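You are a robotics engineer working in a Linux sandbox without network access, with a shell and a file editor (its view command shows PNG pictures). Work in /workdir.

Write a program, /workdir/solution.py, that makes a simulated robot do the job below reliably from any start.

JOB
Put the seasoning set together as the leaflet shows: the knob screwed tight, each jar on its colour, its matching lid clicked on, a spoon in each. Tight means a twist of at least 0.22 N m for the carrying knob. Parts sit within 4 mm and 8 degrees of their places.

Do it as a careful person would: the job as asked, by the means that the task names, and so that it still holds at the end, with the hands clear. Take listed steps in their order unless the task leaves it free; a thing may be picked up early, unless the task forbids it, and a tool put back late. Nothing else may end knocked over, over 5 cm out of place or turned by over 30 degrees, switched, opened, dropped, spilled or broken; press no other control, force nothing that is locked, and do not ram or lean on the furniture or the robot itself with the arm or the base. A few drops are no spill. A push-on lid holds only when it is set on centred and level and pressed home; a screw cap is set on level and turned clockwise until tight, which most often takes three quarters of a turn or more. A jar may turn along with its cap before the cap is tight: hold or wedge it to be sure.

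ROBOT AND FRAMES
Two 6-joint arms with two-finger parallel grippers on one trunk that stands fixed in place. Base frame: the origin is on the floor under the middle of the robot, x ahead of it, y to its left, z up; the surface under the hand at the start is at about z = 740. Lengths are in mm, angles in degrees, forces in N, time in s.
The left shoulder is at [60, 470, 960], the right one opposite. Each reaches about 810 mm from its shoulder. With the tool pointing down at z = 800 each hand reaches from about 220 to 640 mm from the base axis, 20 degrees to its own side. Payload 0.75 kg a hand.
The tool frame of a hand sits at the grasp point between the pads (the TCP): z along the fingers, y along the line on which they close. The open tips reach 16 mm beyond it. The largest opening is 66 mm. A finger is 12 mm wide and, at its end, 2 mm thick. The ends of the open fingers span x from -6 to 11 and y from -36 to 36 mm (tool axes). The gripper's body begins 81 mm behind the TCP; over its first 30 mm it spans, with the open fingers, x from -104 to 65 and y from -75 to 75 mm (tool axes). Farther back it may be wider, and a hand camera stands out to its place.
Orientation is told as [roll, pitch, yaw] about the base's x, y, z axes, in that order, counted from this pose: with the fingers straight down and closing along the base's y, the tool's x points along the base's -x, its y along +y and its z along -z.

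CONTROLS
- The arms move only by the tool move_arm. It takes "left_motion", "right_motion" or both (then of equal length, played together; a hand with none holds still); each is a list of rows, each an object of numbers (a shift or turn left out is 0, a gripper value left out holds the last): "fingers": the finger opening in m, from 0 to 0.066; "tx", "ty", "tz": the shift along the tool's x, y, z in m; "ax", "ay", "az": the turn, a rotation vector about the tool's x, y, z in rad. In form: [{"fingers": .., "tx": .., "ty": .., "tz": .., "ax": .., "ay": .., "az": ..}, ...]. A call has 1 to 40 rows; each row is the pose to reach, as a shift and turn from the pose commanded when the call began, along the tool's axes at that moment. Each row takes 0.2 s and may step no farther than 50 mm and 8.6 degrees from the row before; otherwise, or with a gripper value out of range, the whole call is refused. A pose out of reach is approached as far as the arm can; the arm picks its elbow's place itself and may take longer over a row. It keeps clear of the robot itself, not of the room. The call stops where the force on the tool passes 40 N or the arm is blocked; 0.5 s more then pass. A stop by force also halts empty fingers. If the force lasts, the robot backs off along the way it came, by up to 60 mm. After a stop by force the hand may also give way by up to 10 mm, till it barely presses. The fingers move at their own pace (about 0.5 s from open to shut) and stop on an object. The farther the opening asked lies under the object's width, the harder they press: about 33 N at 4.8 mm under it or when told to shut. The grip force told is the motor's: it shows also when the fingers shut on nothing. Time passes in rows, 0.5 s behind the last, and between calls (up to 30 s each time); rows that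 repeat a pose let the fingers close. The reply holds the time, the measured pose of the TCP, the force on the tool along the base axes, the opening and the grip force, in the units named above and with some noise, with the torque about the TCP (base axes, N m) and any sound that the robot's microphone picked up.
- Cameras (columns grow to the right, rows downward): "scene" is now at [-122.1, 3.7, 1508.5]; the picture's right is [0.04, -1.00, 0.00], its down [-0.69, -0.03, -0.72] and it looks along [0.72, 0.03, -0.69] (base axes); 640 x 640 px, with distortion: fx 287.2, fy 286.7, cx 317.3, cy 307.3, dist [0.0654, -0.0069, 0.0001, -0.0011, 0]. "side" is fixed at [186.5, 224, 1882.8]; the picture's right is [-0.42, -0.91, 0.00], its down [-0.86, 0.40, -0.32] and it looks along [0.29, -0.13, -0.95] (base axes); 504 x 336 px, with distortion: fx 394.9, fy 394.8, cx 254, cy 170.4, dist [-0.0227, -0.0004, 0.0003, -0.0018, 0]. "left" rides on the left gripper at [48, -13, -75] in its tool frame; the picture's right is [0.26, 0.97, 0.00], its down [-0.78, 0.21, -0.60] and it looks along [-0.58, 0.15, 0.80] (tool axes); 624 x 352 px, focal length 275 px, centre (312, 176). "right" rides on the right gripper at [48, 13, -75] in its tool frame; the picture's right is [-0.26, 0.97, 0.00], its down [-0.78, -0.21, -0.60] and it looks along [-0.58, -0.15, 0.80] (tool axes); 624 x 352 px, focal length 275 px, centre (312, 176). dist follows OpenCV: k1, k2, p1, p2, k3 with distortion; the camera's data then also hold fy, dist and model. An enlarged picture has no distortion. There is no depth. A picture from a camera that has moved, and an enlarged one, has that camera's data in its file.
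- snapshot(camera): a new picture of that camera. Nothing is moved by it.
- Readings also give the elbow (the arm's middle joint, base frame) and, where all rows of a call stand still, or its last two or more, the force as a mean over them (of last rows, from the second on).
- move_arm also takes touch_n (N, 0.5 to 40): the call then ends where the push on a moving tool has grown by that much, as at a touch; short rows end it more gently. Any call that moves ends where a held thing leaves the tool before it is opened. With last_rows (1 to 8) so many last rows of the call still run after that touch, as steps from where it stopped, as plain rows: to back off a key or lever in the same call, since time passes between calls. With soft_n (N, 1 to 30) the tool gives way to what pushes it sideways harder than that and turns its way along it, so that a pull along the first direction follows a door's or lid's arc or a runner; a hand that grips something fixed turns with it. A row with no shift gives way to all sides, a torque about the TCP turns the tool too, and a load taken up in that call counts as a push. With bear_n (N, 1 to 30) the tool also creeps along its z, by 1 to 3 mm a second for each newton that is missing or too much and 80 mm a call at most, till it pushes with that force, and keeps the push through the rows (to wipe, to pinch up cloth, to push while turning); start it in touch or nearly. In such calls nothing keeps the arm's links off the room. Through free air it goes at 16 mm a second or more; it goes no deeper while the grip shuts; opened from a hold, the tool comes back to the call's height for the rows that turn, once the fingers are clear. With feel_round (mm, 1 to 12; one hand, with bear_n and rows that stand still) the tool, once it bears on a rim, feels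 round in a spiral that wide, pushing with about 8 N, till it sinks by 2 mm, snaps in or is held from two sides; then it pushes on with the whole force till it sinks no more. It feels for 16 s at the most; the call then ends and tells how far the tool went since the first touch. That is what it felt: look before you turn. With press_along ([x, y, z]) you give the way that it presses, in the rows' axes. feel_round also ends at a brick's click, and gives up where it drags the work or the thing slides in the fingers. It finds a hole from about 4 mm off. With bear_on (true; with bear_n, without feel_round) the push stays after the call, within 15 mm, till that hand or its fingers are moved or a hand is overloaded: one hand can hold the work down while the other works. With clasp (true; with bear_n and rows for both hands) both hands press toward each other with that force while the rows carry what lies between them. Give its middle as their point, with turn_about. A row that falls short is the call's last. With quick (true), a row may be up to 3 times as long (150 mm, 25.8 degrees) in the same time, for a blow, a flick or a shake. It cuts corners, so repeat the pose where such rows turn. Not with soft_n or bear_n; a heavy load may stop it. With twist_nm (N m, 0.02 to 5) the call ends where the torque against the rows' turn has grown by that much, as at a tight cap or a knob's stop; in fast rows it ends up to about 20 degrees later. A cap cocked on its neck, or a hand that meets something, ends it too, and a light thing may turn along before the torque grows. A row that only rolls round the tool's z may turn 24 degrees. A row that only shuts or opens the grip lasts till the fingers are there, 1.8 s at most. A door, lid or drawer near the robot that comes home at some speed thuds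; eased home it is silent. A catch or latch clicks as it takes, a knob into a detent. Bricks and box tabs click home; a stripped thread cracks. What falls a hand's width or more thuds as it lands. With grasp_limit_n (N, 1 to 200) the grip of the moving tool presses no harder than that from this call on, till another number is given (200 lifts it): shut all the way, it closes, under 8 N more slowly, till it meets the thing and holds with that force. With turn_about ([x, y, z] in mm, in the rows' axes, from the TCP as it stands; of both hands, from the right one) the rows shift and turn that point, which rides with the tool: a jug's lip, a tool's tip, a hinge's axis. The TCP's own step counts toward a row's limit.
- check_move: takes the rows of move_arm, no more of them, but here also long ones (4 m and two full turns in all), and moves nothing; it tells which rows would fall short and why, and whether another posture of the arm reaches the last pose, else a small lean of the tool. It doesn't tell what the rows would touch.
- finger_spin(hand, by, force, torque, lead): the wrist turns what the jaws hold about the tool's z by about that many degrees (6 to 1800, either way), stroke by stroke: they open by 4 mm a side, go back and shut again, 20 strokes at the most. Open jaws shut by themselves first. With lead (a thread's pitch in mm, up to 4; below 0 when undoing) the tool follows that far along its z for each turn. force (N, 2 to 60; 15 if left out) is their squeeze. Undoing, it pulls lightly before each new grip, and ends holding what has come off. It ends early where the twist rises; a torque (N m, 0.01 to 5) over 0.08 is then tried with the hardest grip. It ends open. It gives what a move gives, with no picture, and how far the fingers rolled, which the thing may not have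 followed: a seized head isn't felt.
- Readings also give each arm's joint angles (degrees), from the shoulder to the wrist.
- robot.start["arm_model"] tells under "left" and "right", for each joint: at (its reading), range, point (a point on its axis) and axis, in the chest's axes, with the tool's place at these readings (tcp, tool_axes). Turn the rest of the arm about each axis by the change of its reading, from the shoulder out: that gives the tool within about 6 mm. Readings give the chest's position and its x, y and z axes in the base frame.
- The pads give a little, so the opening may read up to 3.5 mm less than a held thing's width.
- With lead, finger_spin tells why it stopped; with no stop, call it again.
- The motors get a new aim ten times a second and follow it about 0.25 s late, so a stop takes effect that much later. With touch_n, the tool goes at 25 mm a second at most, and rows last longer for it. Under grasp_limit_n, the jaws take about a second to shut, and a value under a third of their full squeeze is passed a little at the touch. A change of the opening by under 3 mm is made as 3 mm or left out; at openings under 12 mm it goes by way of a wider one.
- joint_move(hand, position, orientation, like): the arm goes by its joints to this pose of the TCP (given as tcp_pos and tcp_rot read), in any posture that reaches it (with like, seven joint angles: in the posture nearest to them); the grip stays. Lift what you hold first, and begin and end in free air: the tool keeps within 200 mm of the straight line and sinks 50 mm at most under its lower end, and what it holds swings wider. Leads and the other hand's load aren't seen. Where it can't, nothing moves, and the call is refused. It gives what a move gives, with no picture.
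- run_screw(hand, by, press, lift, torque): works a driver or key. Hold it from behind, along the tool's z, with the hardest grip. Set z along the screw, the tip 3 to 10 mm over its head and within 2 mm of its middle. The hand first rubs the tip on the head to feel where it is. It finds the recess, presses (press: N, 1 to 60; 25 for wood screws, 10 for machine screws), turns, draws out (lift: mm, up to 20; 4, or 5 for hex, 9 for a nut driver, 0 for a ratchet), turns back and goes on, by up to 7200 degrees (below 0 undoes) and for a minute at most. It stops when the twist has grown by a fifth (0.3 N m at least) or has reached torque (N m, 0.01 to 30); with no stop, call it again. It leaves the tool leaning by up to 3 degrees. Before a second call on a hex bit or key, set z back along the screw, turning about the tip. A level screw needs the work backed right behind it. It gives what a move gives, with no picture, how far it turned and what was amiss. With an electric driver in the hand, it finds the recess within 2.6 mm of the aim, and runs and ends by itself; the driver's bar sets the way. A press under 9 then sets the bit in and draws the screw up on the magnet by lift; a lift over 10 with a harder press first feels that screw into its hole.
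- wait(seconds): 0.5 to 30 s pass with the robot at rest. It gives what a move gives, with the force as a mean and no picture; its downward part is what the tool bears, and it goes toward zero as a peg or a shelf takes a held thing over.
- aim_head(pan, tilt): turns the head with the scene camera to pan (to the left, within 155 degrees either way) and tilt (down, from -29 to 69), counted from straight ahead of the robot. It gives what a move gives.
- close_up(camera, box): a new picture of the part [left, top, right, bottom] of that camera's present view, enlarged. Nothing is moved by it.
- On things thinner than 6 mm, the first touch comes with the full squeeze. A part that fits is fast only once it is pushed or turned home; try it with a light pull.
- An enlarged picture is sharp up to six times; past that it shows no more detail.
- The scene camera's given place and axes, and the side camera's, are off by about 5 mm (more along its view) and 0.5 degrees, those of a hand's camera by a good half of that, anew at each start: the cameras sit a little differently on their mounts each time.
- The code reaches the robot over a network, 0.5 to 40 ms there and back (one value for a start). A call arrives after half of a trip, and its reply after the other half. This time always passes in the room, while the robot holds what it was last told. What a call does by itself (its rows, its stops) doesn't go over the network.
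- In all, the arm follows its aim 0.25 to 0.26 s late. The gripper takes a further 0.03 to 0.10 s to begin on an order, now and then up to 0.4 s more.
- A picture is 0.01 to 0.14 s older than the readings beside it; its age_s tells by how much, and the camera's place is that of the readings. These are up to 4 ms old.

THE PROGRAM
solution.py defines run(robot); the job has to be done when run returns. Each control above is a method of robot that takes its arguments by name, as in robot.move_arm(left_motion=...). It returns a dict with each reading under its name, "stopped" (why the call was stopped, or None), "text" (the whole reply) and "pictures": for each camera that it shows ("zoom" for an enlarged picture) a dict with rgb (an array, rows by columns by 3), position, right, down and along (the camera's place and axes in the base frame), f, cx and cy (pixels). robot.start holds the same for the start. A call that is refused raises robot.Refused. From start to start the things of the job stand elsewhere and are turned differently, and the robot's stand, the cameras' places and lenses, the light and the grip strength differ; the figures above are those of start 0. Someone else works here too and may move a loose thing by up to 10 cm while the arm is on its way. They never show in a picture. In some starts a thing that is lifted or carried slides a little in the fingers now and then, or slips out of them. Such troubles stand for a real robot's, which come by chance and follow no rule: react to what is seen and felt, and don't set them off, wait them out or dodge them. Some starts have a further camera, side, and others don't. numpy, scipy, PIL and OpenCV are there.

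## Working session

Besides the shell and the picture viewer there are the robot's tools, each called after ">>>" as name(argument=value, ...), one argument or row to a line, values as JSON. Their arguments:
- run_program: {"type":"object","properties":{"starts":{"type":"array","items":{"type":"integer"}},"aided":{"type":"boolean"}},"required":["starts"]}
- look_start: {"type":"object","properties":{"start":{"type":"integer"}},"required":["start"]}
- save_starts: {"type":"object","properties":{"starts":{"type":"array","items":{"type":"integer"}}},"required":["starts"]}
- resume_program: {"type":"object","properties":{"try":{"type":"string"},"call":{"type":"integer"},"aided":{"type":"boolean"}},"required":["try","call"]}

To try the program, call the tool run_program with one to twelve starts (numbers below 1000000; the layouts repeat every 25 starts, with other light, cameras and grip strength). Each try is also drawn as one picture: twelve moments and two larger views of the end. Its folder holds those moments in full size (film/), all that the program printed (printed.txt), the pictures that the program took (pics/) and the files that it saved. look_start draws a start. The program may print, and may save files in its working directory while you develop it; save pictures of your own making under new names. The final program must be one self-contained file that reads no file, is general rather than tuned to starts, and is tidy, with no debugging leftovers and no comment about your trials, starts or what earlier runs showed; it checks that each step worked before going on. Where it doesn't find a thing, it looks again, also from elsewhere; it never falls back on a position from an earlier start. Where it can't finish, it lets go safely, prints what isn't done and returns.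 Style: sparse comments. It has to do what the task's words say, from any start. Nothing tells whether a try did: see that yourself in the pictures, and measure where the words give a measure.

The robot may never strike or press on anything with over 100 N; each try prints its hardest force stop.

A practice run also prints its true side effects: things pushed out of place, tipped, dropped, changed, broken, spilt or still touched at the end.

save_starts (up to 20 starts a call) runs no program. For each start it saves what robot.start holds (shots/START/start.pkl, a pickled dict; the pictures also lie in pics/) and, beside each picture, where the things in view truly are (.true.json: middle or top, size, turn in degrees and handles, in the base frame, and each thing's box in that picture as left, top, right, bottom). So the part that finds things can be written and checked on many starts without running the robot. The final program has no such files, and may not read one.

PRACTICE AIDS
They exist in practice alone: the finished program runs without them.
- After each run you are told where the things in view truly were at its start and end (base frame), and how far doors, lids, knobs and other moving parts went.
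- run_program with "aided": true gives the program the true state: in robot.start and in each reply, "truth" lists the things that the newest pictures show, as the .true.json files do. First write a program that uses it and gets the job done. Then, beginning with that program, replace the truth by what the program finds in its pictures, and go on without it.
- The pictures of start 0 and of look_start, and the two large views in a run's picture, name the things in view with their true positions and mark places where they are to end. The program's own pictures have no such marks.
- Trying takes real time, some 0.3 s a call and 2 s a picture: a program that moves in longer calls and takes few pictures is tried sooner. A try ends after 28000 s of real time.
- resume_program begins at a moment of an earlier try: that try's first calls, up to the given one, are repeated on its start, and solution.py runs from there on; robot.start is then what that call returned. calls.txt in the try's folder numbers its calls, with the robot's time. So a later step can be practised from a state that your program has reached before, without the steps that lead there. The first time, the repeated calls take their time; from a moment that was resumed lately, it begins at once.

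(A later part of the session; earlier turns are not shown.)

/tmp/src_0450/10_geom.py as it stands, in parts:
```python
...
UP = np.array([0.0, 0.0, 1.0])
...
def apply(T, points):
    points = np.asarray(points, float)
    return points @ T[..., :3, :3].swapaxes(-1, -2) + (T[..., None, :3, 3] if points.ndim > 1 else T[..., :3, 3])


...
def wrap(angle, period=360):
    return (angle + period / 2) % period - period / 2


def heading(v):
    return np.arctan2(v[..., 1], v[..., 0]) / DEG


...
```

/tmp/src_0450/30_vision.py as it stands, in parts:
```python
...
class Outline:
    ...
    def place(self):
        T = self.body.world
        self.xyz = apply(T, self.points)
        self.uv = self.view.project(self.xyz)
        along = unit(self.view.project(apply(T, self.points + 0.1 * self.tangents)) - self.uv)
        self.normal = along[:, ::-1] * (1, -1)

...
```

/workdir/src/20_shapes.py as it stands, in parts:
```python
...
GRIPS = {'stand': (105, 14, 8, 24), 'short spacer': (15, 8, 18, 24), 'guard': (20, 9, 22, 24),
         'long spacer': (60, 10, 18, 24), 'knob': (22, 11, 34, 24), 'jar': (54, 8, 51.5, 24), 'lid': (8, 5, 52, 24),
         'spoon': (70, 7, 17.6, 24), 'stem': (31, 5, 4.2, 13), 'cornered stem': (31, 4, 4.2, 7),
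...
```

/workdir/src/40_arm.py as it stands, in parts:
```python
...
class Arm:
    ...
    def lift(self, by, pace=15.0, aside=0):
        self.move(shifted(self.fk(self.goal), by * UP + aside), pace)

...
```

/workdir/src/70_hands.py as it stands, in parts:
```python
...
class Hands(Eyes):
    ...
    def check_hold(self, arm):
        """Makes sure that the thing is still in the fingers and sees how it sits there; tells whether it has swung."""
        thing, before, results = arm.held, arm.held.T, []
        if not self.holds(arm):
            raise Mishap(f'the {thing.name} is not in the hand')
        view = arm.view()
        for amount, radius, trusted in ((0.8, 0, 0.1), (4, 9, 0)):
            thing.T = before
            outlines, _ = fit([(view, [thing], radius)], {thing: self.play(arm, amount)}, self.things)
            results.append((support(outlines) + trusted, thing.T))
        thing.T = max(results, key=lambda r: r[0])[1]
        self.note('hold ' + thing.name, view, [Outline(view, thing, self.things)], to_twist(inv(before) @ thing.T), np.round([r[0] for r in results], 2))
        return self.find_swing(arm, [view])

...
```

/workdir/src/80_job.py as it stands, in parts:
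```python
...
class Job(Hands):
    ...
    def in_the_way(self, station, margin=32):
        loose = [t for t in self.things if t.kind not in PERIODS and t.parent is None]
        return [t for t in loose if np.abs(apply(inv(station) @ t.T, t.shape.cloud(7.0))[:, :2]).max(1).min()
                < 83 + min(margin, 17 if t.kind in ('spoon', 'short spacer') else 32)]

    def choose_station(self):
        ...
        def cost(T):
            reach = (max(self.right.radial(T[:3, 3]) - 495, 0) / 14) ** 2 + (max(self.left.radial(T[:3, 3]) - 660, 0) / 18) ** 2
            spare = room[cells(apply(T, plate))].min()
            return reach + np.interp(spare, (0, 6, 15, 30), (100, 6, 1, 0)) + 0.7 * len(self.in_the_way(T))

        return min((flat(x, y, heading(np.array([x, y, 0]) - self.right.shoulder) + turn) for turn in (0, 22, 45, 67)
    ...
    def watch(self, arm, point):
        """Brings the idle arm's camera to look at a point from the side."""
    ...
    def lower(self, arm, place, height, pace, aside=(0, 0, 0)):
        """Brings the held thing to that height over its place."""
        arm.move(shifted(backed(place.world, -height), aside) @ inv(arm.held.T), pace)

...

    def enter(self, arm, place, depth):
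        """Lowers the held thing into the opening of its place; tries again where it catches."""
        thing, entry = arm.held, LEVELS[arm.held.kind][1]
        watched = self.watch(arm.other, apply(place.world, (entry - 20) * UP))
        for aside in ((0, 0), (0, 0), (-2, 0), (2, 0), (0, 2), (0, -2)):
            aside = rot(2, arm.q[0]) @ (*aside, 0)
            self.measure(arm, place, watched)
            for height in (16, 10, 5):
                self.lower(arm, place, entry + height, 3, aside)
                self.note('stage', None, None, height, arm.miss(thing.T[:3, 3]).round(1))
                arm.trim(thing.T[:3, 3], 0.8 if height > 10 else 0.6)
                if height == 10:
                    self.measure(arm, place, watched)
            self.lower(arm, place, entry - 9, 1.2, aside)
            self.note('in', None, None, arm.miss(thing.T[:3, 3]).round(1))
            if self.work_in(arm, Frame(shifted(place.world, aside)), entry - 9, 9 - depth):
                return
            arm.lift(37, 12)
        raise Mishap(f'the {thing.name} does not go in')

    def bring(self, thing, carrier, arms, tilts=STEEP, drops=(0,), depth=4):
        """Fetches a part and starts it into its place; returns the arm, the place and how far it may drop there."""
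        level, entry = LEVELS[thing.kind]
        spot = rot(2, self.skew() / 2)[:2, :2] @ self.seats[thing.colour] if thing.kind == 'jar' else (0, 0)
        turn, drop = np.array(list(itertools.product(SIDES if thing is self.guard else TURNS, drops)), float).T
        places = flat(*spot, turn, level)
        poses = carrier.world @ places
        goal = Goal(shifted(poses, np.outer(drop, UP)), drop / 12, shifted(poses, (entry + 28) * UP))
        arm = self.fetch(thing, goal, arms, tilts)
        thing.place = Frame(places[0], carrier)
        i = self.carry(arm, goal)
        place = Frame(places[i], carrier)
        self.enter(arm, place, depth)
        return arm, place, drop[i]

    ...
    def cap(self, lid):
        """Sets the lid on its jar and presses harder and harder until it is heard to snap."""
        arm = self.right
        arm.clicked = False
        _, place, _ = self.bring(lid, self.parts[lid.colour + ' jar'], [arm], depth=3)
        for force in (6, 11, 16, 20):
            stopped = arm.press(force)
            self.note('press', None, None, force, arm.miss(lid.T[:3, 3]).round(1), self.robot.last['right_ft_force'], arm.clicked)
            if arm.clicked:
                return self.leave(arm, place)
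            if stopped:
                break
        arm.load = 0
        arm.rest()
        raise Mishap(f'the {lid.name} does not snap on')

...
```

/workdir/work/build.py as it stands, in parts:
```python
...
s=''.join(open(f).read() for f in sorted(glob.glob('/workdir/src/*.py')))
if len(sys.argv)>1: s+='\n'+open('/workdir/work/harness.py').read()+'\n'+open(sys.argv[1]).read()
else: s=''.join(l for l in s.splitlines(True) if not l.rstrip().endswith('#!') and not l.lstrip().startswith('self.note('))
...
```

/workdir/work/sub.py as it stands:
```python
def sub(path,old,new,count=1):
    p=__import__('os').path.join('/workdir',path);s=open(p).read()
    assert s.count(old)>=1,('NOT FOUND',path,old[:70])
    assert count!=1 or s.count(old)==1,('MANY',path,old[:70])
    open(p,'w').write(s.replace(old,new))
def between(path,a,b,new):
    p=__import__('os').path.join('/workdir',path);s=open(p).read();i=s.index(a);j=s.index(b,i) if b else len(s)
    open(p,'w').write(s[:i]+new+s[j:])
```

>>> run_program(
  starts=[51,53,54,56,57,58],
  aided=true,
)

```text
start 51: the program ran to its end; ended at 1240 s after 760 calls; force stops 0; side effects: none; picture: runs/042_start51/film.png
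truly, at the start (base frame, mm): seasoning stand base middle [535.0, -48.0, 815.0], turned 21.0 degrees; short spacer middle [395.0, 107.0, 751.0], turned 85.0 degrees; jar guard middle [535.0, 181.0, 754.0], turned 86.0 degrees; long spacer middle [652.0, 329.0, 775.0], turned 82.0 degrees; red spoon jar middle [587.0, -206.0, 775.0], turned -98.0 degrees; stopper spoon middle [366.0, 26.0, 755.0], turned -153.0 degrees; yellow spoon jar middle [334.0, -173.0, 775.0], turned -168.0 degrees; stopper spoon middle [368.0, 199.0, 756.0], turned -20.0 degrees; green spoon jar middle [443.0, -207.0, 775.0], turned 65.0 degrees; stopper spoon middle [518.0, 380.0, 756.0], turned 23.0 degrees; blue spoon jar middle [351.0, -62.0, 775.0], turned 97.0 degrees; stopper spoon middle [413.0, 238.0, 755.0], turned -168.0 degrees; carrying knob middle [300.0, 5.0, 756.0], turned 178.0 degrees; red jar lid middle [382.0, -333.0, 747.0], turned 36.0 degrees; yellow jar lid middle [289.0, -450.0, 747.0], turned 9.0 degrees; green jar lid middle [427.0, -417.0, 747.0], turned 97.0 degrees
truly, at the end (base frame, mm): seasoning stand base middle [357.0, -127.0, 815.0], turned 3.0 degrees; short spacer middle [357.0, -127.0, 769.0], turned 87.0 degrees; jar guard middle [357.0, -126.0, 794.0], turned 93.0 degrees; long spacer middle [357.0, -127.0, 843.0], turned -20.0 degrees; red spoon jar middle [316.0, -171.0, 788.0], turned -79.0 degrees; stopper spoon middle [312.0, -88.0, 813.0], turned -10.0 degrees; yellow spoon jar middle [402.0, -167.0, 788.0], turned -113.0 degrees; stopper spoon middle [316.0, -171.0, 813.0], turned -10.0 degrees; green spoon jar middle [397.0, -81.0, 788.0], turned -135.0 degrees; stopper spoon middle [402.0, -166.0, 813.0], turned 37.0 degrees; blue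 spoon jar middle [313.0, -88.0, 788.0], turned 18.0 degrees; stopper spoon middle [398.0, -81.0, 813.0], turned -54.0 degrees; carrying knob middle [357.0, -127.0, 894.0], turned 113.0 degrees; red jar lid middle [316.0, -171.0, 821.0], turned 91.0 degrees; yellow jar lid middle [402.0, -167.0, 821.0], turned 12.0 degrees; green jar lid middle [397.0, -81.0, 821.0], turned 84.0 degrees
done real 1268

start 53: the program ran to its end; ended at 1492 s after 923 calls; force stops 0; side effects: none; picture: runs/042_start53/film.png
truly, at the start (base frame, mm): seasoning stand base middle [470.0, 38.0, 815.0], turned -84.0 degrees; short spacer middle [347.0, 465.0, 751.0], turned -56.0 degrees; jar guard middle [462.0, 276.0, 754.0], turned -85.0 degrees; long spacer middle [282.0, 194.0, 783.0], turned 16.0 degrees; red spoon jar middle [429.0, -166.0, 775.0], turned -153.0 degrees; stopper spoon middle [341.0, 272.0, 755.0], turned 120.0 degrees; yellow spoon jar middle [665.0, -281.0, 775.0], turned 39.0 degrees; stopper spoon middle [441.0, 496.0, 756.0], turned -122.0 degrees; green spoon jar middle [288.0, -230.0, 775.0], turned 127.0 degrees; stopper spoon middle [293.0, 383.0, 755.0], turned 0.0 degrees; blue spoon jar middle [624.0, -34.0, 775.0], turned 109.0 degrees; stopper spoon middle [616.0, 262.0, 755.0], turned 165.0 degrees; carrying knob middle [626.0, 136.0, 756.0], turned 15.0 degrees; red jar lid middle [602.0, -122.0, 747.0], turned -65.0 degrees; yellow jar lid middle [332.0, -327.0, 747.0], turned -48.0 degrees; green jar lid middle [307.0, 125.0, 747.0], turned -1.0 degrees
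truly, at the end (base frame, mm): seasoning stand base middle [380.0, -121.0, 815.0], turned -120.0 degrees; short spacer middle [381.0, -121.0, 769.0], turned 52.0 degrees; jar guard middle [380.0, -121.0, 794.0], turned -31.0 degrees; long spacer middle [381.0, -120.0, 843.0], turned 20.0 degrees; red spoon jar middle [364.0, -61.0, 788.0], turned 110.0 degrees; stopper spoon middle [321.0, -135.0, 813.0], turned -49.0 degrees; yellow spoon jar middle [322.0, -135.0, 788.0], turned 84.0 degrees; stopper spoon middle [394.0, -181.0, 813.0], turned 9.0 degrees; green spoon jar middle [394.0, -180.0, 788.0], turned 142.0 degrees; stopper spoon middle [365.0, -62.0, 813.0], turned 6.0 degrees; blue spoon jar middle [440.0, -105.0, 788.0], turned -18.0 degrees; stopper spoon middle [439.0, -105.0, 813.0], turned -129.0 degrees; carrying knob middle [380.0, -121.0, 894.0], turned 174.0 degrees; red jar lid middle [364.0, -61.0, 821.0], turned -140.0 degrees; yellow jar lid middle [322.0, -135.0, 821.0], turned 57.0 degrees; green jar lid middle [394.0, -180.0, 821.0], turned 30.0 degrees
[145] STOP stopped in row 9 (right hand): the held thing left the tool; the commanded pose is now the
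Trouble with short spacer: the right arm did not get through: stopped in row 9 (right hand): the held thing left the tool; the commanded pose is now the measured one.
  [146] Trouble with guard: the guard is not in the hand.
  [276] done real 1591

start 54: the program ran to its end; ended at 1259 s after 779 calls; force stops 0; side effects: none; picture: runs/042_start54/film.png
truly, at the start (base frame, mm): seasoning stand base middle [480.0, -90.0, 815.0], turned -90.0 degrees; short spacer middle [460.0, 190.0, 751.0], turned 69.0 degrees; jar guard middle [595.0, 115.0, 754.0], turned 165.0 degrees; long spacer middle [337.0, -138.0, 775.0], turned -130.0 degrees; red spoon jar middle [653.0, -273.0, 775.0], turned -83.0 degrees; stopper spoon middle [372.0, 110.0, 755.0], turned 37.0 degrees; yellow spoon jar middle [607.0, -446.0, 775.0], turned -14.0 degrees; stopper spoon middle [432.0, 37.0, 755.0], turned -151.0 degrees; green spoon jar middle [382.0, -500.0, 775.0], turned 92.0 degrees; stopper spoon middle [421.0, 121.0, 756.0], turned -168.0 degrees; blue spoon jar middle [543.0, -268.0, 775.0], turned -23.0 degrees; stopper spoon middle [395.0, 358.0, 755.0], turned -154.0 degrees; carrying knob middle [311.0, 0.0, 756.0], turned -66.0 degrees; red jar lid middle [363.0, -263.0, 747.0], turned 134.0 degrees; yellow jar lid middle [368.0, -375.0, 747.0], turned -135.0 degrees; green jar lid middle [634.0, -145.0, 747.0], turned -116.0 degrees
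truly, at the end (base frame, mm): seasoning stand base middle [386.0, -125.0, 815.0], turned -121.0 degrees; short spacer middle [385.0, -125.0, 769.0], turned 0.0 degrees; jar guard middle [385.0, -124.0, 794.0], turned 149.0 degrees; long spacer middle [385.0, -125.0, 843.0], turned -147.0 degrees; red spoon jar middle [371.0, -66.0, 788.0], turned -121.0 degrees; stopper spoon middle [325.0, -140.0, 813.0], turned 38.0 degrees; yellow spoon jar middle [326.0, -139.0, 788.0], turned 0.0 degrees; stopper spoon middle [446.0, -110.0, 813.0], turned -60.0 degrees; green spoon jar middle [399.0, -184.0, 788.0], turned 174.0 degrees; stopper spoon middle [399.0, -185.0, 813.0], turned -17.0 degrees; blue spoon jar middle [446.0, -109.0, 788.0], turned 118.0 degrees; stopper spoon middle [371.0, -66.0, 813.0], turned -22.0 degrees; carrying knob middle [386.0, -125.0, 894.0], turned -136.0 degrees; red jar lid middle [371.0, -66.0, 821.0], turned 4.0 degrees; yellow jar lid middle [326.0, -139.0, 821.0], turned -107.0 degrees; green jar lid middle [399.0, -184.0, 821.0], turned -72.0 degrees
Trouble with yellow jar: the yellow jar is held up on its way in.
  [386] done real 1346

start 56: the program ran to its end; ended at 1516 s after 904 calls; force stops 0; side effects: none; picture: runs/042_start56/film.png
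truly, at the start (base frame, mm): seasoning stand base middle [386.0, 18.0, 815.0], turned -99.0 degrees; short spacer middle [302.0, 465.0, 751.0], turned -164.0 degrees; jar guard middle [434.0, 223.0, 754.0], turned -92.0 degrees; long spacer middle [262.0, -26.0, 775.0], turned -119.0 degrees; red spoon jar middle [563.0, -56.0, 775.0], turned -53.0 degrees; stopper spoon middle [619.0, 374.0, 756.0], turned 32.0 degrees; yellow spoon jar middle [359.0, -125.0, 775.0], turned -168.0 degrees; stopper spoon middle [400.0, 481.0, 755.0], turned -115.0 degrees; green spoon jar middle [210.0, -210.0, 775.0], turned -173.0 degrees; stopper spoon middle [578.0, 267.0, 756.0], turned -161.0 degrees; blue spoon jar middle [422.0, -259.0, 775.0], turned -114.0 degrees; stopper spoon middle [489.0, 465.0, 756.0], turned 81.0 degrees; carrying knob middle [510.0, -130.0, 756.0], turned 150.0 degrees; red jar lid middle [307.0, -264.0, 747.0], turned -65.0 degrees; yellow jar lid middle [393.0, -354.0, 747.0], turned -2.0 degrees; green jar lid middle [294.0, -384.0, 747.0], turned -95.0 degrees
truly, at the end (base frame, mm): seasoning stand base middle [377.0, -108.0, 815.0], turned -128.0 degrees; short spacer middle [377.0, -108.0, 769.0], turned 89.0 degrees; jar guard middle [378.0, -108.0, 794.0], turned 141.0 degrees; long spacer middle [378.0, -108.0, 843.0], turned -135.0 degrees; red spoon jar middle [371.0, -48.0, 788.0], turned -121.0 degrees; stopper spoon middle [385.0, -169.0, 813.0], turned -109.0 degrees; yellow spoon jar middle [316.0, -114.0, 788.0], turned -174.0 degrees; stopper spoon middle [371.0, -47.0, 813.0], turned -32.0 degrees; green spoon jar middle [386.0, -169.0, 788.0], turned 148.0 degrees; stopper spoon middle [438.0, -101.0, 813.0], turned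 -75.0 degrees; blue spoon jar middle [439.0, -101.0, 788.0], turned -145.0 degrees; stopper spoon middle [316.0, -114.0, 813.0], turned -37.0 degrees; carrying knob middle [377.0, -108.0, 894.0], turned -141.0 degrees; red jar lid middle [371.0, -48.0, 821.0], turned -163.0 degrees; yellow jar lid middle [316.0, -114.0, 821.0], turned 12.0 degrees; green jar lid middle [386.0, -169.0, 821.0], turned -148.0 degrees
Trouble with moving the stand: the yellow jar is not in the hand.
  [132] Trouble with moving the stand: the yellow jar is not where it seemed to be.
  [146] Trouble with green jar: the green jar is nowhere to be seen.
  [513] done real 1717

start 57: the program ran to its end; ended at 1415 s after 863 calls; force stops 0; side effects: none; picture: runs/042_start57/film.png
truly, at the start (base frame, mm): seasoning stand base middle [541.0, -166.0, 815.0], turned 179.0 degrees; short spacer middle [417.0, 76.0, 751.0], turned -129.0 degrees; jar guard middle [537.0, 108.0, 754.0], turned -90.0 degrees; long spacer middle [293.0, 235.0, 775.0], turned 143.0 degrees; red spoon jar middle [437.0, -425.0, 775.0], turned 81.0 degrees; stopper spoon middle [294.0, 154.0, 755.0], turned -158.0 degrees; yellow spoon jar middle [340.0, -345.0, 775.0], turned 81.0 degrees; stopper spoon middle [352.0, 260.0, 755.0], turned 150.0 degrees; green spoon jar middle [548.0, -344.0, 775.0], turned -166.0 degrees; stopper spoon middle [392.0, 369.0, 756.0], turned -20.0 degrees; blue spoon jar middle [679.0, -148.0, 775.0], turned 116.0 degrees; stopper spoon middle [680.0, 160.0, 755.0], turned 26.0 degrees; carrying knob middle [392.0, -96.0, 756.0], turned 154.0 degrees; red jar lid middle [399.0, -223.0, 747.0], turned -47.0 degrees; yellow jar lid middle [425.0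, -318.0, 747.0], turned -41.0 degrees; green jar lid middle [657.0, -329.0, 747.0], turned -171.0 degrees
truly, at the end (base frame, mm): seasoning stand base middle [393.0, -110.0, 815.0], turned 176.0 degrees; short spacer middle [393.0, -109.0, 769.0], turned -142.0 degrees; jar guard middle [392.0, -109.0, 794.0], turned 175.0 degrees; long spacer middle [393.0, -110.0, 843.0], turned 77.0 degrees; red spoon jar middle [438.0, -71.0, 788.0], turned -89.0 degrees; stopper spoon middle [345.0, -148.0, 813.0], turned -59.0 degrees; yellow spoon jar middle [353.0, -63.0, 788.0], turned 39.0 degrees; stopper spoon middle [353.0, -63.0, 813.0], turned 30.0 degrees; green spoon jar middle [346.0, -148.0, 788.0], turned -133.0 degrees; stopper spoon middle [437.0, -70.0, 813.0], turned 133.0 degrees; blue spoon jar middle [433.0, -154.0, 788.0], turned 96.0 degrees; stopper spoon middle [433.0, -154.0, 813.0], turned -45.0 degrees; carrying knob middle [393.0, -110.0, 894.0], turned 108.0 degrees; red jar lid middle [438.0, -71.0, 821.0], turned 69.0 degrees; yellow jar lid middle [353.0, -63.0, 821.0], turned 82.0 degrees; green jar lid middle [346.0, -148.0, 821.0], turned -138.0 degrees
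Trouble with moving the stand: the red lid is not where it was.
  [61] Trouble with red lid: the red lid does not snap on.
  [550] done real 1539

start 58: the program ran to its end; ended at 1312 s after 819 calls; force stops 0; side effects: none; picture: runs/042_start58/film.png
truly, at the start (base frame, mm): seasoning stand base middle [534.0, -43.0, 815.0], turned -93.0 degrees; short spacer middle [307.0, 229.0, 751.0], turned 87.0 degrees; jar guard middle [493.0, 160.0, 754.0], turned -84.0 degrees; long spacer middle [327.0, -96.0, 775.0], turned -121.0 degrees; red spoon jar middle [352.0, -322.0, 775.0], turned -100.0 degrees; stopper spoon middle [618.0, 94.0, 756.0], turned -117.0 degrees; yellow spoon jar middle [598.0, -397.0, 775.0], turned -88.0 degrees; stopper spoon middle [633.0, 416.0, 755.0], turned 143.0 degrees; green spoon jar middle [670.0, -189.0, 775.0], turned -72.0 degrees; stopper spoon middle [497.0, 395.0, 756.0], turned 92.0 degrees; blue spoon jar middle [451.0, -325.0, 775.0], turned -145.0 degrees; stopper spoon middle [584.0, 288.0, 755.0], turned 152.0 degrees; carrying knob middle [375.0, 12.0, 756.0], turned 130.0 degrees; red jar lid middle [617.0, -307.0, 747.0], turned 122.0 degrees; yellow jar lid middle [415.0, -442.0, 747.0], turned 117.0 degrees; green jar lid middle [572.0, -203.0, 747.0], turned 130.0 degrees
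truly, at the end (base frame, mm): seasoning stand base middle [394.0, -113.0, 815.0], turned -90.0 degrees; short spacer middle [394.0, -113.0, 769.0], turned -20.0 degrees; jar guard middle [393.0, -113.0, 794.0], turned -180.0 degrees; long spacer middle [394.0, -112.0, 843.0], turned -99.0 degrees; red spoon jar middle [350.0, -68.0, 788.0], turned -160.0 degrees; stopper spoon middle [437.0, -68.0, 813.0], turned -67.0 degrees; yellow spoon jar middle [352.0, -156.0, 788.0], turned -44.0 degrees; stopper spoon middle [438.0, -153.0, 813.0], turned -15.0 degrees; green spoon jar middle [438.0, -154.0, 788.0], turned 18.0 degrees; stopper spoon middle [349.0, -69.0, 813.0], turned 1.0 degrees; blue spoon jar middle [437.0, -67.0, 788.0], turned 13.0 degrees; stopper spoon middle [351.0, -157.0, 813.0], turned -15.0 degrees; carrying knob middle [394.0, -113.0, 894.0], turned 84.0 degrees; red jar lid middle [350.0, -68.0, 821.0], turned 46.0 degrees; yellow jar lid middle [352.0, -156.0, 821.0], turned 154.0 degrees; green jar lid middle [438.0, -154.0, 821.0], turned -169.0 degrees
Trouble with blue jar: the blue jar cannot be put down as it is held.
  [465] done real 1378
```

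```bash
cd /workdir; echo == 54; grep -B14 "FAILED" runs/042_start54/log.txt | cut -c1-170; echo == 57;  grep -B20 "FAILED.*snap" runs/042_start57/log.txt | cut -c1-170; echo == 58;  grep -B12 -A14 "FAILED" runs/042_start58/log.txt | cut -c1-170; echo == 56; grep -n "green jar\|FAILED" runs/042_start56/log.txt | head -20 | cut -c1-150
```

```text
== 54
[366] sight yellow jar 0.68 [-2.5  0.  -0.4]
[368] sight yellow jar 0.72 [0.2 0.1 0.2]
[371] gripped yellow jar 50.4 [-0.2 -0.8 -0.3]
[373] hold yellow jar 0.7 [-0.4 -0.1  0.8  0.1  0.   0. ] [0.8  0.72]
[376] hold yellow jar 0.64 [-0.1 -0.   0.1  0.   0.1 -0. ] [0.75 0.66]
[379] measure yellow jar 0.64 0.69 0.14 0.68 0.57 0.62 [-1.9 -0.2 -2.8 -0.4 -0.1  0.1]
[379] measure yellow jar 0.75 0.81 0.74 0.61 0.89 0.0 0.64 [-1.9 -0.2 -2.8 -0.4 -0.1  0.1]
[380] stage 16 [0.8 0.8 1.7]
[381] stage 10 [ 0.1 -0.5 -0.1]
[383] measure yellow jar 0.66 0.69 0.41 0.51 0.67 0.67 [ 0.7  0.9 -1.3 -0.1 -0.2 -0.1]
[383] measure yellow jar 0.76 0.75 0.76 0.61 0.91 0.0 0.55 [ 0.7  0.9 -1.3 -0.1 -0.2 -0.1]
[384] stage 5 [-1.5 -1.7 -2.5]
[385] in [1.8 0.6 3.1]
[386] down 9 [ 1.7  3.3 16.1]
** FAILED Mishap('the yellow jar is held up on its way in')
== 57
[522] inspect blue jar 0.34 0.7 0.6 0.69 0.57 0.77 0.72 0.81 0.77 [ 0.8  1.7 -1.  -0.6 -0.5  0. ]
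== blue_jar call 522 t=805.4 real=905 incalls=786
[522] fetch red lid ('right', 7.0, array([ 0.02, -0.17, -0.98]))
[525] sight red lid 0.65 [-0.1 -0.   0.2]
[527] sight red lid 0.65 [-0.2 -0.  -0.2]
[530] gripped red lid 51.0 [-1.1  0.3 -1.2]
[532] hold red lid 0.86 [ 0.   0.1  0.   1.1 -0.  -0. ] [0.96 0.86]
[536] hold red lid 0.86 [-0.1 -0.1  0.2 -0.3  0.   0. ] [0.96 0.85]
[539] measure red lid 0.67 0.75 0.77 0.6 0.56 0.83 0.79 0.75 0.83 [ 0.2  0.5 -2.7  0.7  0.5 -0.8]
[539] measure red lid 0.36 0.63 0.6 0.67 0.48 0.74 0.97 0.76 [ 0.2  0.5 -2.7  0.7  0.5 -0.8]
[540] stage 16 [1.9 1.2 2.2]
[541] stage 10 [-0.4 -1.2  0. ]
[543] measure red lid 0.65 0.73 0.77 0.63 0.52 0.93 0.83 0.86 [ 0.3 -2.1  0.1  0.3  0.1 -0.2]
[543] measure red lid 0.36 0.64 0.65 0.66 0.55 0.21 0.9 0.81 [ 0.3 -2.1  0.1  0.3  0.1 -0.2]
[544] stage 5 [0.3 0.  1.6]
[545] in [-0.3 -0.6  1.9]
[546] press 6 [ 0.  -0.4  2.1] [-0.6, -0.3, 18.3] False
[547] press 11 [ 0.  -0.5  2.2] [2.8, 2.8, 23.5] False
[548] press 16 [ 0.  -0.8  2.1] [1.4, -0.9, 27.1] False
[549] press 20 [ 0.1 -1.   2.1] [6.1, 5.5, 35.1] False
** FAILED Mishap('the red lid does not snap on')
== 58
[440] fetch blue jar ('right', 14.5, array([ 0.,  0., -1.]))
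[440] relocate blue jar right jar 0.2
[443] sight blue jar 0.76 [-2.3 -0.2 -0.1]
[445] sight blue jar 0.72 [-0.2 -0.1  0. ]
[448] gripped blue jar 50.3 [ 0.7  0.3 -0.1]
[450] hold blue jar 0.78 [-0.1 -0.3  0.5  0.1 -0.1  0. ] [0.88 0.78]
[452] hold blue jar 0.77 [ 0.1  0.1  0.   0.2 -0.1 -0. ] [0.87 0.77]
[456] fetch blue jar ('right', 14.5, array([ 0.,  0., -1.]))
[458] sight blue jar 0.68 [-0.2  0.3 -0.5]
[460] sight blue jar 0.7 [ 0.  -0.2 -0.3]
[463] gripped blue jar 50.3 [ 0.5 -0.3 -0.5]
[465] hold blue jar 0.78 [ 0.7  0.1  1.8  0.2 -0.5 -0. ] [0.89 0.78]
** FAILED Mishap('the blue jar cannot be put down as it is held')
** recover
== rec1 call 465 t=724.6 real=764 incalls=652
[467] hold blue jar 0.78 [-0.   0.   0.1  0.1  0.  -0. ] [0.88 0.8 ]
[480] fetch blue jar ('right', 14.6, array([ 0.,  0., -1.]))
[480] relocate blue jar right jar 0.2
[482] sight blue jar 0.67 [ 1.1  0.6 -0.2]
[484] sight blue jar 0.69 [-0.3  0.1 -0.5]
[487] gripped blue jar 51.1 [ 1.1 -1.6  0.8]
[489] hold blue jar 0.74 [ 0.1 -0.   0.8  0.2 -0.5  0. ] [0.84 0.75]
[491] hold blue jar 0.79 [-0.1 -0.   0.   0.   0.1 -0. ] [0.89 0.79]
[495] fetch blue jar ('right', 14.7, array([ 0.,  0., -1.]))
[497] sight blue jar 0.72 [ 0.2  0.4 -0.5]
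[499] sight blue jar 0.75 [ 0.1  0.1 -0.3]
[502] gripped blue jar 51.1 [-0.1  0.7  0. ]
== 56
34:[73] found green jar 0.65 [ 204. -219.  775.]
36:[80] examine green jar 0.54 0.43 [ 206. -209.  775.] [0. 0. 1.]
37:[80] examine green jar 0.53 0.43 [ 206. -209.  775.] [0. 0. 1.]
44:** FAILED Mishap('the yellow jar is not in the hand')
51:** FAILED Mishap('the yellow jar is not where it seemed to be')
210:** FAILED Mishap('the green jar is nowhere to be seen')
213:[550] found green jar 0.53 [ 205. -177.  781.]
214:[554] examine green jar 0.42 0.44 [ 207. -210.  775.] [0. 0. 1.]
215:[554] examine green jar 0.26 0.44 [ 207. -210.  775.] [0. 0. 1.]
216:[554] fetch green jar ('right', 2.4, array([-0.5 , -0.07, -0.87]))
217:[556] sight green jar 0.65 [-0.5  0.7 -0.1]
218:[558] sight green jar 0.69 [ 0.4  0.1 -0.6]
219:[561] gripped green jar 50.9 [-0.1  0.5  0.2]
220:[563] hold green jar 0.82 [ 0.2 -1.3 -9.6 -0.9  0.2 -0. ] [0.79 0.82]
221:[565] hold green jar 0.72 [-0.9 -0.4  0.6 -0.1  0.8 -0. ] [0.83 0.77]
223:[568] measure green jar 0.66 0.71 0.88 0.61 0.48 0.42 0.69 [-0.6 -1.5 -8.9 -0.6 -2.   0.4]
224:[568] measure green jar 0.53 0.76 0.55 0.66 0.59 0.6 0.38 [-0.6 -1.5 -8.9 -0.6 -2.   0.4]
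228:[572] measure green jar 0.68 0.72 0.0 0.0 0.43 0.46 0.61 [ 1.2  1.2 14.7 -0.7  0.9 -0. ]
229:[572] measure green jar 0.47 0.75 0.57 0.77 0.6 0.66 0.58 [ 1.2  1.2 14.7 -0.7  0.9 -0. ]
234:[580] inspect green jar 0.5 0.75 0.0 0.0 0.76 0.48 0.85 0.85 [-3.8  0.4  0.7  1.4  6.6 -0. ]
```

```bash
cd /workdir; cat > /tmp/ed3.py <<'E'
import sys;sys.path.insert(0,'/workdir/work')
from sub import *
J='/workdir/src/80_job.py';H='/workdir/src/70_hands.py'
sub(J,"    def enter(self, arm, place, depth):","    def enter(self, arm, place):")
sub(J,"""        watched = self.watch(arm.other, apply(place.world, (entry - 20) * UP))
""","""        depth, play = {'jar': (13, 5), 'lid': (9, 6)}.get(thing.kind, (9, 5))
        watched = self.watch(arm.other, apply(place.world, (entry - 20) * UP))
""")
sub(J,"self.lower(arm, place, entry - 9, 1.2, aside)","self.lower(arm, place, entry - depth, 1.2, aside)")
sub(J,"aside)), entry - 9, 9 - depth):","aside)), entry - depth, play):")
sub(J,"            arm.lift(37, 12)\n","            arm.lift(28 + depth, 12)\n")
sub(J,"drops=(0,), depth=4):","drops=(0,)):")
sub(J,"self.enter(arm, place, depth)","self.enter(arm, place)")
sub(J,"[arm], depth=3)","[arm])")
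sub(J,"""            return reach + np.interp(spare, (0, 6, 15, 30), (100, 6, 1, 0)) + 0.7 * len(self.in_the_way(T))
""","""            askew = abs(wrap(heading(T[:3, 0]) - heading(T[:3, 3] - self.right.shoulder), 90)) / 15
            return reach + askew + np.interp(spare, (0, 6, 15, 30), (100, 6, 1, 0)) + 0.7 * len(self.in_the_way(T))
""")
sub(H,"((0.8, 0, 0.1), (4, 9, 0))","((0.8, 0, 0.18), (4, 9, 0))")
sub('/workdir/src/20_shapes.py',"'jar': (54, 8, 51.5, 24)","'jar': (55, 8, 51.5, 24)")
E
python3 /tmp/ed3.py; python3 work/build.py work/e12.py
```

```text
(no output)
```

>>> run_program(
  starts=[59,60,62,75,77,80],
  aided=true,
)

```text
start 59: the program ran to its end; ended at 1490 s after 908 calls; force stops 0; side effects: none; picture: runs/043_start59/film.png
truly, at the start (base frame, mm): seasoning stand base middle [629.0, -101.0, 815.0], turned 100.0 degrees; short spacer middle [714.0, 218.0, 751.0], turned 146.0 degrees; jar guard middle [490.0, 129.0, 754.0], turned -179.0 degrees; long spacer middle [492.0, -26.0, 775.0], turned 62.0 degrees; red spoon jar middle [589.0, -426.0, 775.0], turned -19.0 degrees; stopper spoon middle [352.0, 357.0, 755.0], turned -155.0 degrees; yellow spoon jar middle [403.0, -72.0, 775.0], turned 20.0 degrees; stopper spoon middle [532.0, 382.0, 755.0], turned -102.0 degrees; green spoon jar middle [568.0, -312.0, 775.0], turned 104.0 degrees; stopper spoon middle [297.0, 151.0, 755.0], turned 21.0 degrees; blue spoon jar middle [418.0, -187.0, 775.0], turned -91.0 degrees; stopper spoon middle [730.0, 367.0, 755.0], turned 141.0 degrees; carrying knob middle [352.0, 269.0, 756.0], turned -29.0 degrees; red jar lid middle [398.0, -455.0, 747.0], turned -102.0 degrees; yellow jar lid middle [498.0, -474.0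, 747.0], turned 53.0 degrees; green jar lid middle [335.0, -194.0, 747.0], turned -85.0 degrees
truly, at the end (base frame, mm): seasoning stand base middle [416.0, -119.0, 815.0], turned 44.0 degrees; jar guard middle [416.0, -118.0, 794.0], turned -137.0 degrees; long spacer middle [416.0, -118.0, 843.0], turned 23.0 degrees; red spoon jar middle [414.0, -179.0, 788.0], turned 40.0 degrees; stopper spoon middle [413.0, -180.0, 813.0], turned 24.0 degrees; yellow spoon jar middle [477.0, -119.0, 788.0], turned -133.0 degrees; stopper spoon middle [354.0, -116.0, 813.0], turned -130.0 degrees; green spoon jar middle [417.0, -57.0, 788.0], turned 30.0 degrees; stopper spoon middle [477.0, -119.0, 813.0], turned 90.0 degrees; blue spoon jar middle [355.0, -116.0, 788.0], turned -99.0 degrees; stopper spoon middle [417.0, -58.0, 813.0], turned 66.0 degrees; carrying knob middle [416.0, -119.0, 894.0], turned -62.0 degrees; red jar lid middle [414.0, -179.0, 821.0], turned -59.0 degrees; yellow jar lid middle [477.0, -119.0, 821.0], turned -79.0 degrees; green jar lid middle [417.0, -57.0, 821.0], turned -147.0 degrees; blue jar lid middle [355.0, -116.0, 821.0], turned 130.0 degrees
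Trouble with green jar: the green jar is held up on its way in.
  [494] Trouble with yellow lid: the yellow lid is not where it was.
  [597] Trouble with spoon in the blue jar: the spoon cannot be taken where it is.
  [839] done real 2574

start 60: the program ran to its end; ended at 1209 s after 761 calls; force stops 0; side effects: none; picture: runs/043_start60/film.png
truly, at the start (base frame, mm): seasoning stand base middle [547.0, -180.0, 815.0], turned 175.0 degrees; short spacer middle [361.0, 280.0, 751.0], turned 54.0 degrees; jar guard middle [470.0, 128.0, 754.0], turned -90.0 degrees; long spacer middle [411.0, -139.0, 775.0], turned 100.0 degrees; red spoon jar middle [507.0, -350.0, 775.0], turned -21.0 degrees; stopper spoon middle [349.0, 214.0, 756.0], turned -48.0 degrees; yellow spoon jar middle [379.0, -212.0, 775.0], turned 148.0 degrees; stopper spoon middle [338.0, 115.0, 755.0], turned 145.0 degrees; green spoon jar middle [308.0, -317.0, 775.0], turned 34.0 degrees; stopper spoon middle [593.0, 334.0, 755.0], turned 108.0 degrees; blue spoon jar middle [601.0, -417.0, 775.0], turned 155.0 degrees; stopper spoon middle [635.0, 47.0, 756.0], turned 177.0 degrees; carrying knob middle [368.0, -51.0, 756.0], turned 2.0 degrees; red jar lid middle [290.0, -478.0, 747.0], turned -85.0 degrees; yellow jar lid middle [680.0, -337.0, 747.0], turned -174.0 degrees; green jar lid middle [493.0, -430.0, 747.0], turned 81.0 degrees
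truly, at the end (base frame, mm): seasoning stand base middle [381.0, -108.0, 815.0], turned -133.0 degrees; jar guard middle [381.0, -108.0, 794.0], turned -134.0 degrees; long spacer middle [381.0, -107.0, 843.0], turned 110.0 degrees; red spoon jar middle [379.0, -46.0, 788.0], turned -80.0 degrees; stopper spoon middle [380.0, -46.0, 813.0], turned 36.0 degrees; yellow spoon jar middle [321.0, -108.0, 788.0], turned 135.0 degrees; stopper spoon middle [320.0, -108.0, 813.0], turned -89.0 degrees; green spoon jar middle [383.0, -167.0, 788.0], turned 66.0 degrees; stopper spoon middle [383.0, -167.0, 813.0], turned 99.0 degrees; blue spoon jar middle [442.0, -105.0, 788.0], turned -61.0 degrees; stopper spoon middle [442.0, -105.0, 813.0], turned 59.0 degrees; carrying knob middle [381.0, -108.0, 894.0], turned -40.0 degrees; red jar lid middle [379.0, -46.0, 821.0], turned -143.0 degrees; yellow jar lid middle [321.0, -108.0, 821.0], turned -136.0 degrees; green jar lid middle [383.0, -167.0, 821.0], turned -164.0 degrees; blue jar lid middle [442.0, -105.0, 821.0], turned -128.0 degrees
done real 1984

start 62: the program ran to its end; ended at 1351 s after 816 calls; force stops 0; side effects: none; picture: runs/043_start62/film.png
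truly, at the start (base frame, mm): seasoning stand base middle [567.0, -78.0, 815.0], turned -100.0 degrees; short spacer middle [358.0, 165.0, 748.0], turned 89.0 degrees; jar guard middle [493.0, 126.0, 754.0], turned -89.0 degrees; long spacer middle [638.0, 137.0, 775.0], turned -12.0 degrees; red spoon jar middle [346.0, -216.0, 775.0], turned -58.0 degrees; stopper spoon middle [593.0, 307.0, 756.0], turned -169.0 degrees; yellow spoon jar middle [522.0, -224.0, 775.0], turned 111.0 degrees; stopper spoon middle [307.0, 233.0, 755.0], turned 35.0 degrees; green spoon jar middle [444.0, -328.0, 775.0], turned 65.0 degrees; stopper spoon middle [415.0, 322.0, 756.0], turned 90.0 degrees; blue spoon jar middle [628.0, -287.0, 775.0], turned -151.0 degrees; stopper spoon middle [325.0, 344.0, 755.0], turned 62.0 degrees; carrying knob middle [395.0, -114.0, 756.0], turned -171.0 degrees; red jar lid middle [472.0, -491.0, 747.0], turned 0.0 degrees; yellow jar lid middle [252.0, -97.0, 747.0], turned -61.0 degrees; green jar lid middle [532.0, -399.0, 747.0], turned -80.0 degrees
truly, at the end (base frame, mm): seasoning stand base middle [369.0, -103.0, 815.0], turned -35.0 degrees; short spacer middle [369.0, -103.0, 769.0], turned 118.0 degrees; jar guard middle [369.0, -103.0, 794.0], turned -125.0 degrees; long spacer middle [369.0, -103.0, 843.0], turned 20.0 degrees; red spoon jar middle [309.0, -112.0, 788.0], turned -80.0 degrees; stopper spoon middle [358.0, -43.0, 813.0], turned 5.0 degrees; yellow spoon jar middle [379.0, -162.0, 788.0], turned 173.0 degrees; stopper spoon middle [379.0, -162.0, 813.0], turned 153.0 degrees; green spoon jar middle [429.0, -91.0, 788.0], turned -158.0 degrees; stopper spoon middle [428.0, -91.0, 813.0], turned -3.0 degrees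; blue spoon jar middle [357.0, -43.0, 788.0], turned 155.0 degrees; stopper spoon middle [309.0, -112.0, 813.0], turned 42.0 degrees; carrying knob middle [369.0, -103.0, 894.0], turned 170.0 degrees; red jar lid middle [309.0, -112.0, 821.0], turned 55.0 degrees; yellow jar lid middle [379.0, -162.0, 821.0], turned -127.0 degrees; green jar lid middle [429.0, -91.0, 821.0], turned -85.0 degrees
Trouble with moving the stand: the red jar is not where it was.
  [82] done real 2355

start 75: the program ran to its end; ended at 1420 s after 895 calls; force stops 0; side effects: none; picture: runs/043_start75/film.png
truly, at the start (base frame, mm): seasoning stand base middle [511.0, -15.0, 815.0], turned -89.0 degrees; short spacer middle [308.0, -146.0, 751.0], turned -127.0 degrees; jar guard middle [517.0, 187.0, 754.0], turned -4.0 degrees; long spacer middle [343.0, -75.0, 775.0], turned 94.0 degrees; red spoon jar middle [432.0, -365.0, 775.0], turned 132.0 degrees; stopper spoon middle [562.0, 540.0, 755.0], turned -12.0 degrees; yellow spoon jar middle [343.0, 2.0, 775.0], turned 177.0 degrees; stopper spoon middle [420.0, 459.0, 756.0], turned 104.0 degrees; green spoon jar middle [684.0, -83.0, 775.0], turned -24.0 degrees; stopper spoon middle [633.0, 348.0, 756.0], turned -24.0 degrees; blue spoon jar middle [622.0, -203.0, 775.0], turned -167.0 degrees; stopper spoon middle [675.0, 295.0, 755.0], turned -111.0 degrees; carrying knob middle [375.0, 78.0, 756.0], turned -19.0 degrees; red jar lid middle [525.0, -177.0, 747.0], turned 104.0 degrees; yellow jar lid middle [331.0, -387.0, 747.0], turned -106.0 degrees; green jar lid middle [637.0, -342.0, 747.0], turned 119.0 degrees
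truly, at the end (base frame, mm): seasoning stand base middle [396.0, -118.0, 815.0], turned -99.0 degrees; short spacer middle [396.0, -117.0, 769.0], turned -144.0 degrees; jar guard middle [396.0, -118.0, 794.0], turned -100.0 degrees; long spacer middle [396.0, -118.0, 843.0], turned 133.0 degrees; red spoon jar middle [361.0, -67.0, 788.0], turned 78.0 degrees; stopper spoon middle [346.0, -152.0, 813.0], turned -61.0 degrees; yellow spoon jar middle [347.0, -152.0, 788.0], turned 168.0 degrees; stopper spoon middle [360.0, -67.0, 813.0], turned 74.0 degrees; green spoon jar middle [433.0, -168.0, 788.0], turned 154.0 degrees; stopper spoon middle [433.0, -168.0, 813.0], turned -55.0 degrees; blue spoon jar middle [445.0, -82.0, 788.0], turned -3.0 degrees; stopper spoon middle [444.0, -83.0, 813.0], turned -27.0 degrees; carrying knob middle [396.0, -118.0, 894.0], turned -104.0 degrees; red jar lid middle [361.0, -67.0, 821.0], turned -144.0 degrees; yellow jar lid middle [347.0, -152.0, 821.0], turned 20.0 degrees; green jar lid middle [433.0, -168.0, 821.0], turned -132.0 degrees
Trouble with green lid: the green lid does not snap on.
  [612] Trouble with spoon in the yellow jar: the spoon cannot be passed to the other hand.
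  [740] done real 2372

start 77: the program ran to its end; ended at 1494 s after 1299 calls; force stops 0; side effects: none; picture: runs/043_start77/film.png
truly, at the start (base frame, mm): seasoning stand base middle [524.0, 28.0, 815.0], turned 85.0 degrees; short spacer middle [359.0, 131.0, 751.0], turned 134.0 degrees; jar guard middle [474.0, 301.0, 754.0], turned -90.0 degrees; long spacer middle [617.0, 330.0, 775.0], turned -145.0 degrees; red spoon jar middle [519.0, -160.0, 775.0], turned -54.0 degrees; stopper spoon middle [373.0, 441.0, 786.0], turned 121.0 degrees; yellow spoon jar middle [362.0, -178.0, 775.0], turned -22.0 degrees; stopper spoon middle [364.0, 489.0, 755.0], turned -170.0 degrees; green spoon jar middle [631.0, -276.0, 775.0], turned -104.0 degrees; stopper spoon middle [551.0, 171.0, 755.0], turned -10.0 degrees; blue spoon jar middle [361.0, -346.0, 775.0], turned -176.0 degrees; stopper spoon middle [353.0, 377.0, 755.0], turned 83.0 degrees; carrying knob middle [294.0, 130.0, 756.0], turned -174.0 degrees; red jar lid middle [292.0, -2.0, 747.0], turned 179.0 degrees; yellow jar lid middle [481.0, -313.0, 747.0], turned -86.0 degrees; green jar lid middle [387.0, -82.0, 747.0], turned -103.0 degrees
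truly, at the end (base frame, mm): seasoning stand base middle [385.0, -108.0, 815.0], turned 138.0 degrees; short spacer middle [385.0, -108.0, 769.0], turned 47.0 degrees; jar guard middle [385.0, -108.0, 794.0], turned 138.0 degrees; long spacer middle [385.0, -108.0, 843.0], turned 159.0 degrees; red spoon jar middle [529.0, -223.0, 775.0], turned -54.0 degrees; stopper spoon middle [373.0, 441.0, 786.0], turned 121.0 degrees; yellow spoon jar middle [430.0, -373.0, 775.0], turned -52.0 degrees; stopper spoon middle [364.0, 489.0, 755.0], turned -170.0 degrees; green spoon jar middle [631.0, -276.0, 775.0], turned -104.0 degrees; stopper spoon middle [551.0, 171.0, 755.0], turned -10.0 degrees; blue spoon jar middle [361.0, -346.0, 775.0], turned -176.0 degrees; stopper spoon middle [350.0, 376.0, 755.0], turned 89.0 degrees; carrying knob middle [327.0, 80.0, 756.0], turned -133.0 degrees; red jar lid middle [292.0, -2.0, 747.0], turned 179.0 degrees; yellow jar lid middle [481.0, -313.0, 747.0], turned -86.0 degrees; green jar lid middle [568.0, -358.0, 747.0], turned -133.0 degrees
Trouble with knob: there is no good way to take the knob.
  [352] Trouble with knob: there is no good way to take the knob.
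  [457] Trouble with knob: there is no good way to take the knob.
  [562] Trouble with knob: there is no good way to take the knob.
  [667] Trouble with knob: there is no good way to take the knob.
  [772] Trouble with knob: there is no good way to take the knob.
  [877] Trouble with knob: there is no good way to take the knob.
  [982] Trouble with knob: there is no good way to take the knob.
  [1087] Trouble with knob: there is no good way to take the knob.
  [1192] Trouble with knob: there is no good way to take the knob.
['knob', 'red jar', 'yellow jar', 'green jar', 'blue jar', 'red lid', 'yellow lid', 'green lid', 'blue lid', 'spoon in the red jar', 'spoon in the yellow jar', 'spoon in the green jar', 'spoon in the blue jar'] real 2452

start 80: the program ran to its end; ended at 1245 s after 772 calls; force stops 0; side effects: none; picture: runs/043_start80/film.png
truly, at the start (base frame, mm): seasoning stand base middle [563.0, -3.0, 815.0], turned 79.0 degrees; short spacer middle [338.0, 98.0, 751.0], turned 155.0 degrees; jar guard middle [507.0, 207.0, 754.0], turned -85.0 degrees; long spacer middle [314.0, 43.0, 775.0], turned -92.0 degrees; red spoon jar middle [532.0, -230.0, 775.0], turned 6.0 degrees; stopper spoon middle [420.0, 446.0, 755.0], turned 20.0 degrees; yellow spoon jar middle [517.0, -367.0, 775.0], turned 143.0 degrees; stopper spoon middle [659.0, 155.0, 756.0], turned -90.0 degrees; green spoon jar middle [687.0, -253.0, 775.0], turned -3.0 degrees; stopper spoon middle [460.0, 504.0, 755.0], turned 137.0 degrees; blue spoon jar middle [693.0, -174.0, 775.0], turned 129.0 degrees; stopper spoon middle [684.0, 343.0, 755.0], turned -63.0 degrees; carrying knob middle [312.0, -45.0, 756.0], turned -23.0 degrees; red jar lid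 middle [408.0, 35.0, 747.0], turned -123.0 degrees; yellow jar lid middle [348.0, -365.0, 747.0], turned -114.0 degrees; green jar lid middle [411.0, -119.0, 747.0], turned -176.0 degrees
truly, at the end (base frame, mm): seasoning stand base middle [411.0, -122.0, 815.0], turned 149.0 degrees; short spacer middle [412.0, -122.0, 769.0], turned 124.0 degrees; jar guard middle [411.0, -122.0, 794.0], turned -31.0 degrees; long spacer middle [412.0, -122.0, 843.0], turned -124.0 degrees; red spoon jar middle [469.0, -108.0, 788.0], turned 110.0 degrees; stopper spoon middle [469.0, -108.0, 813.0], turned 89.0 degrees; yellow spoon jar middle [397.0, -62.0, 788.0], turned 68.0 degrees; stopper spoon middle [427.0, -181.0, 813.0], turned -17.0 degrees; green spoon jar middle [354.0, -137.0, 788.0], turned 18.0 degrees; stopper spoon middle [397.0, -62.0, 813.0], turned 55.0 degrees; blue spoon jar middle [427.0, -181.0, 788.0], turned -104.0 degrees; stopper spoon middle [355.0, -137.0, 813.0], turned -74.0 degrees; carrying knob middle [411.0, -122.0, 894.0], turned -77.0 degrees; red jar lid middle [469.0, -108.0, 821.0], turned -4.0 degrees; yellow jar lid middle [397.0, -62.0, 821.0], turned -54.0 degrees; green jar lid middle [354.0, -137.0, 821.0], turned 92.0 degrees
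done real 2189
```

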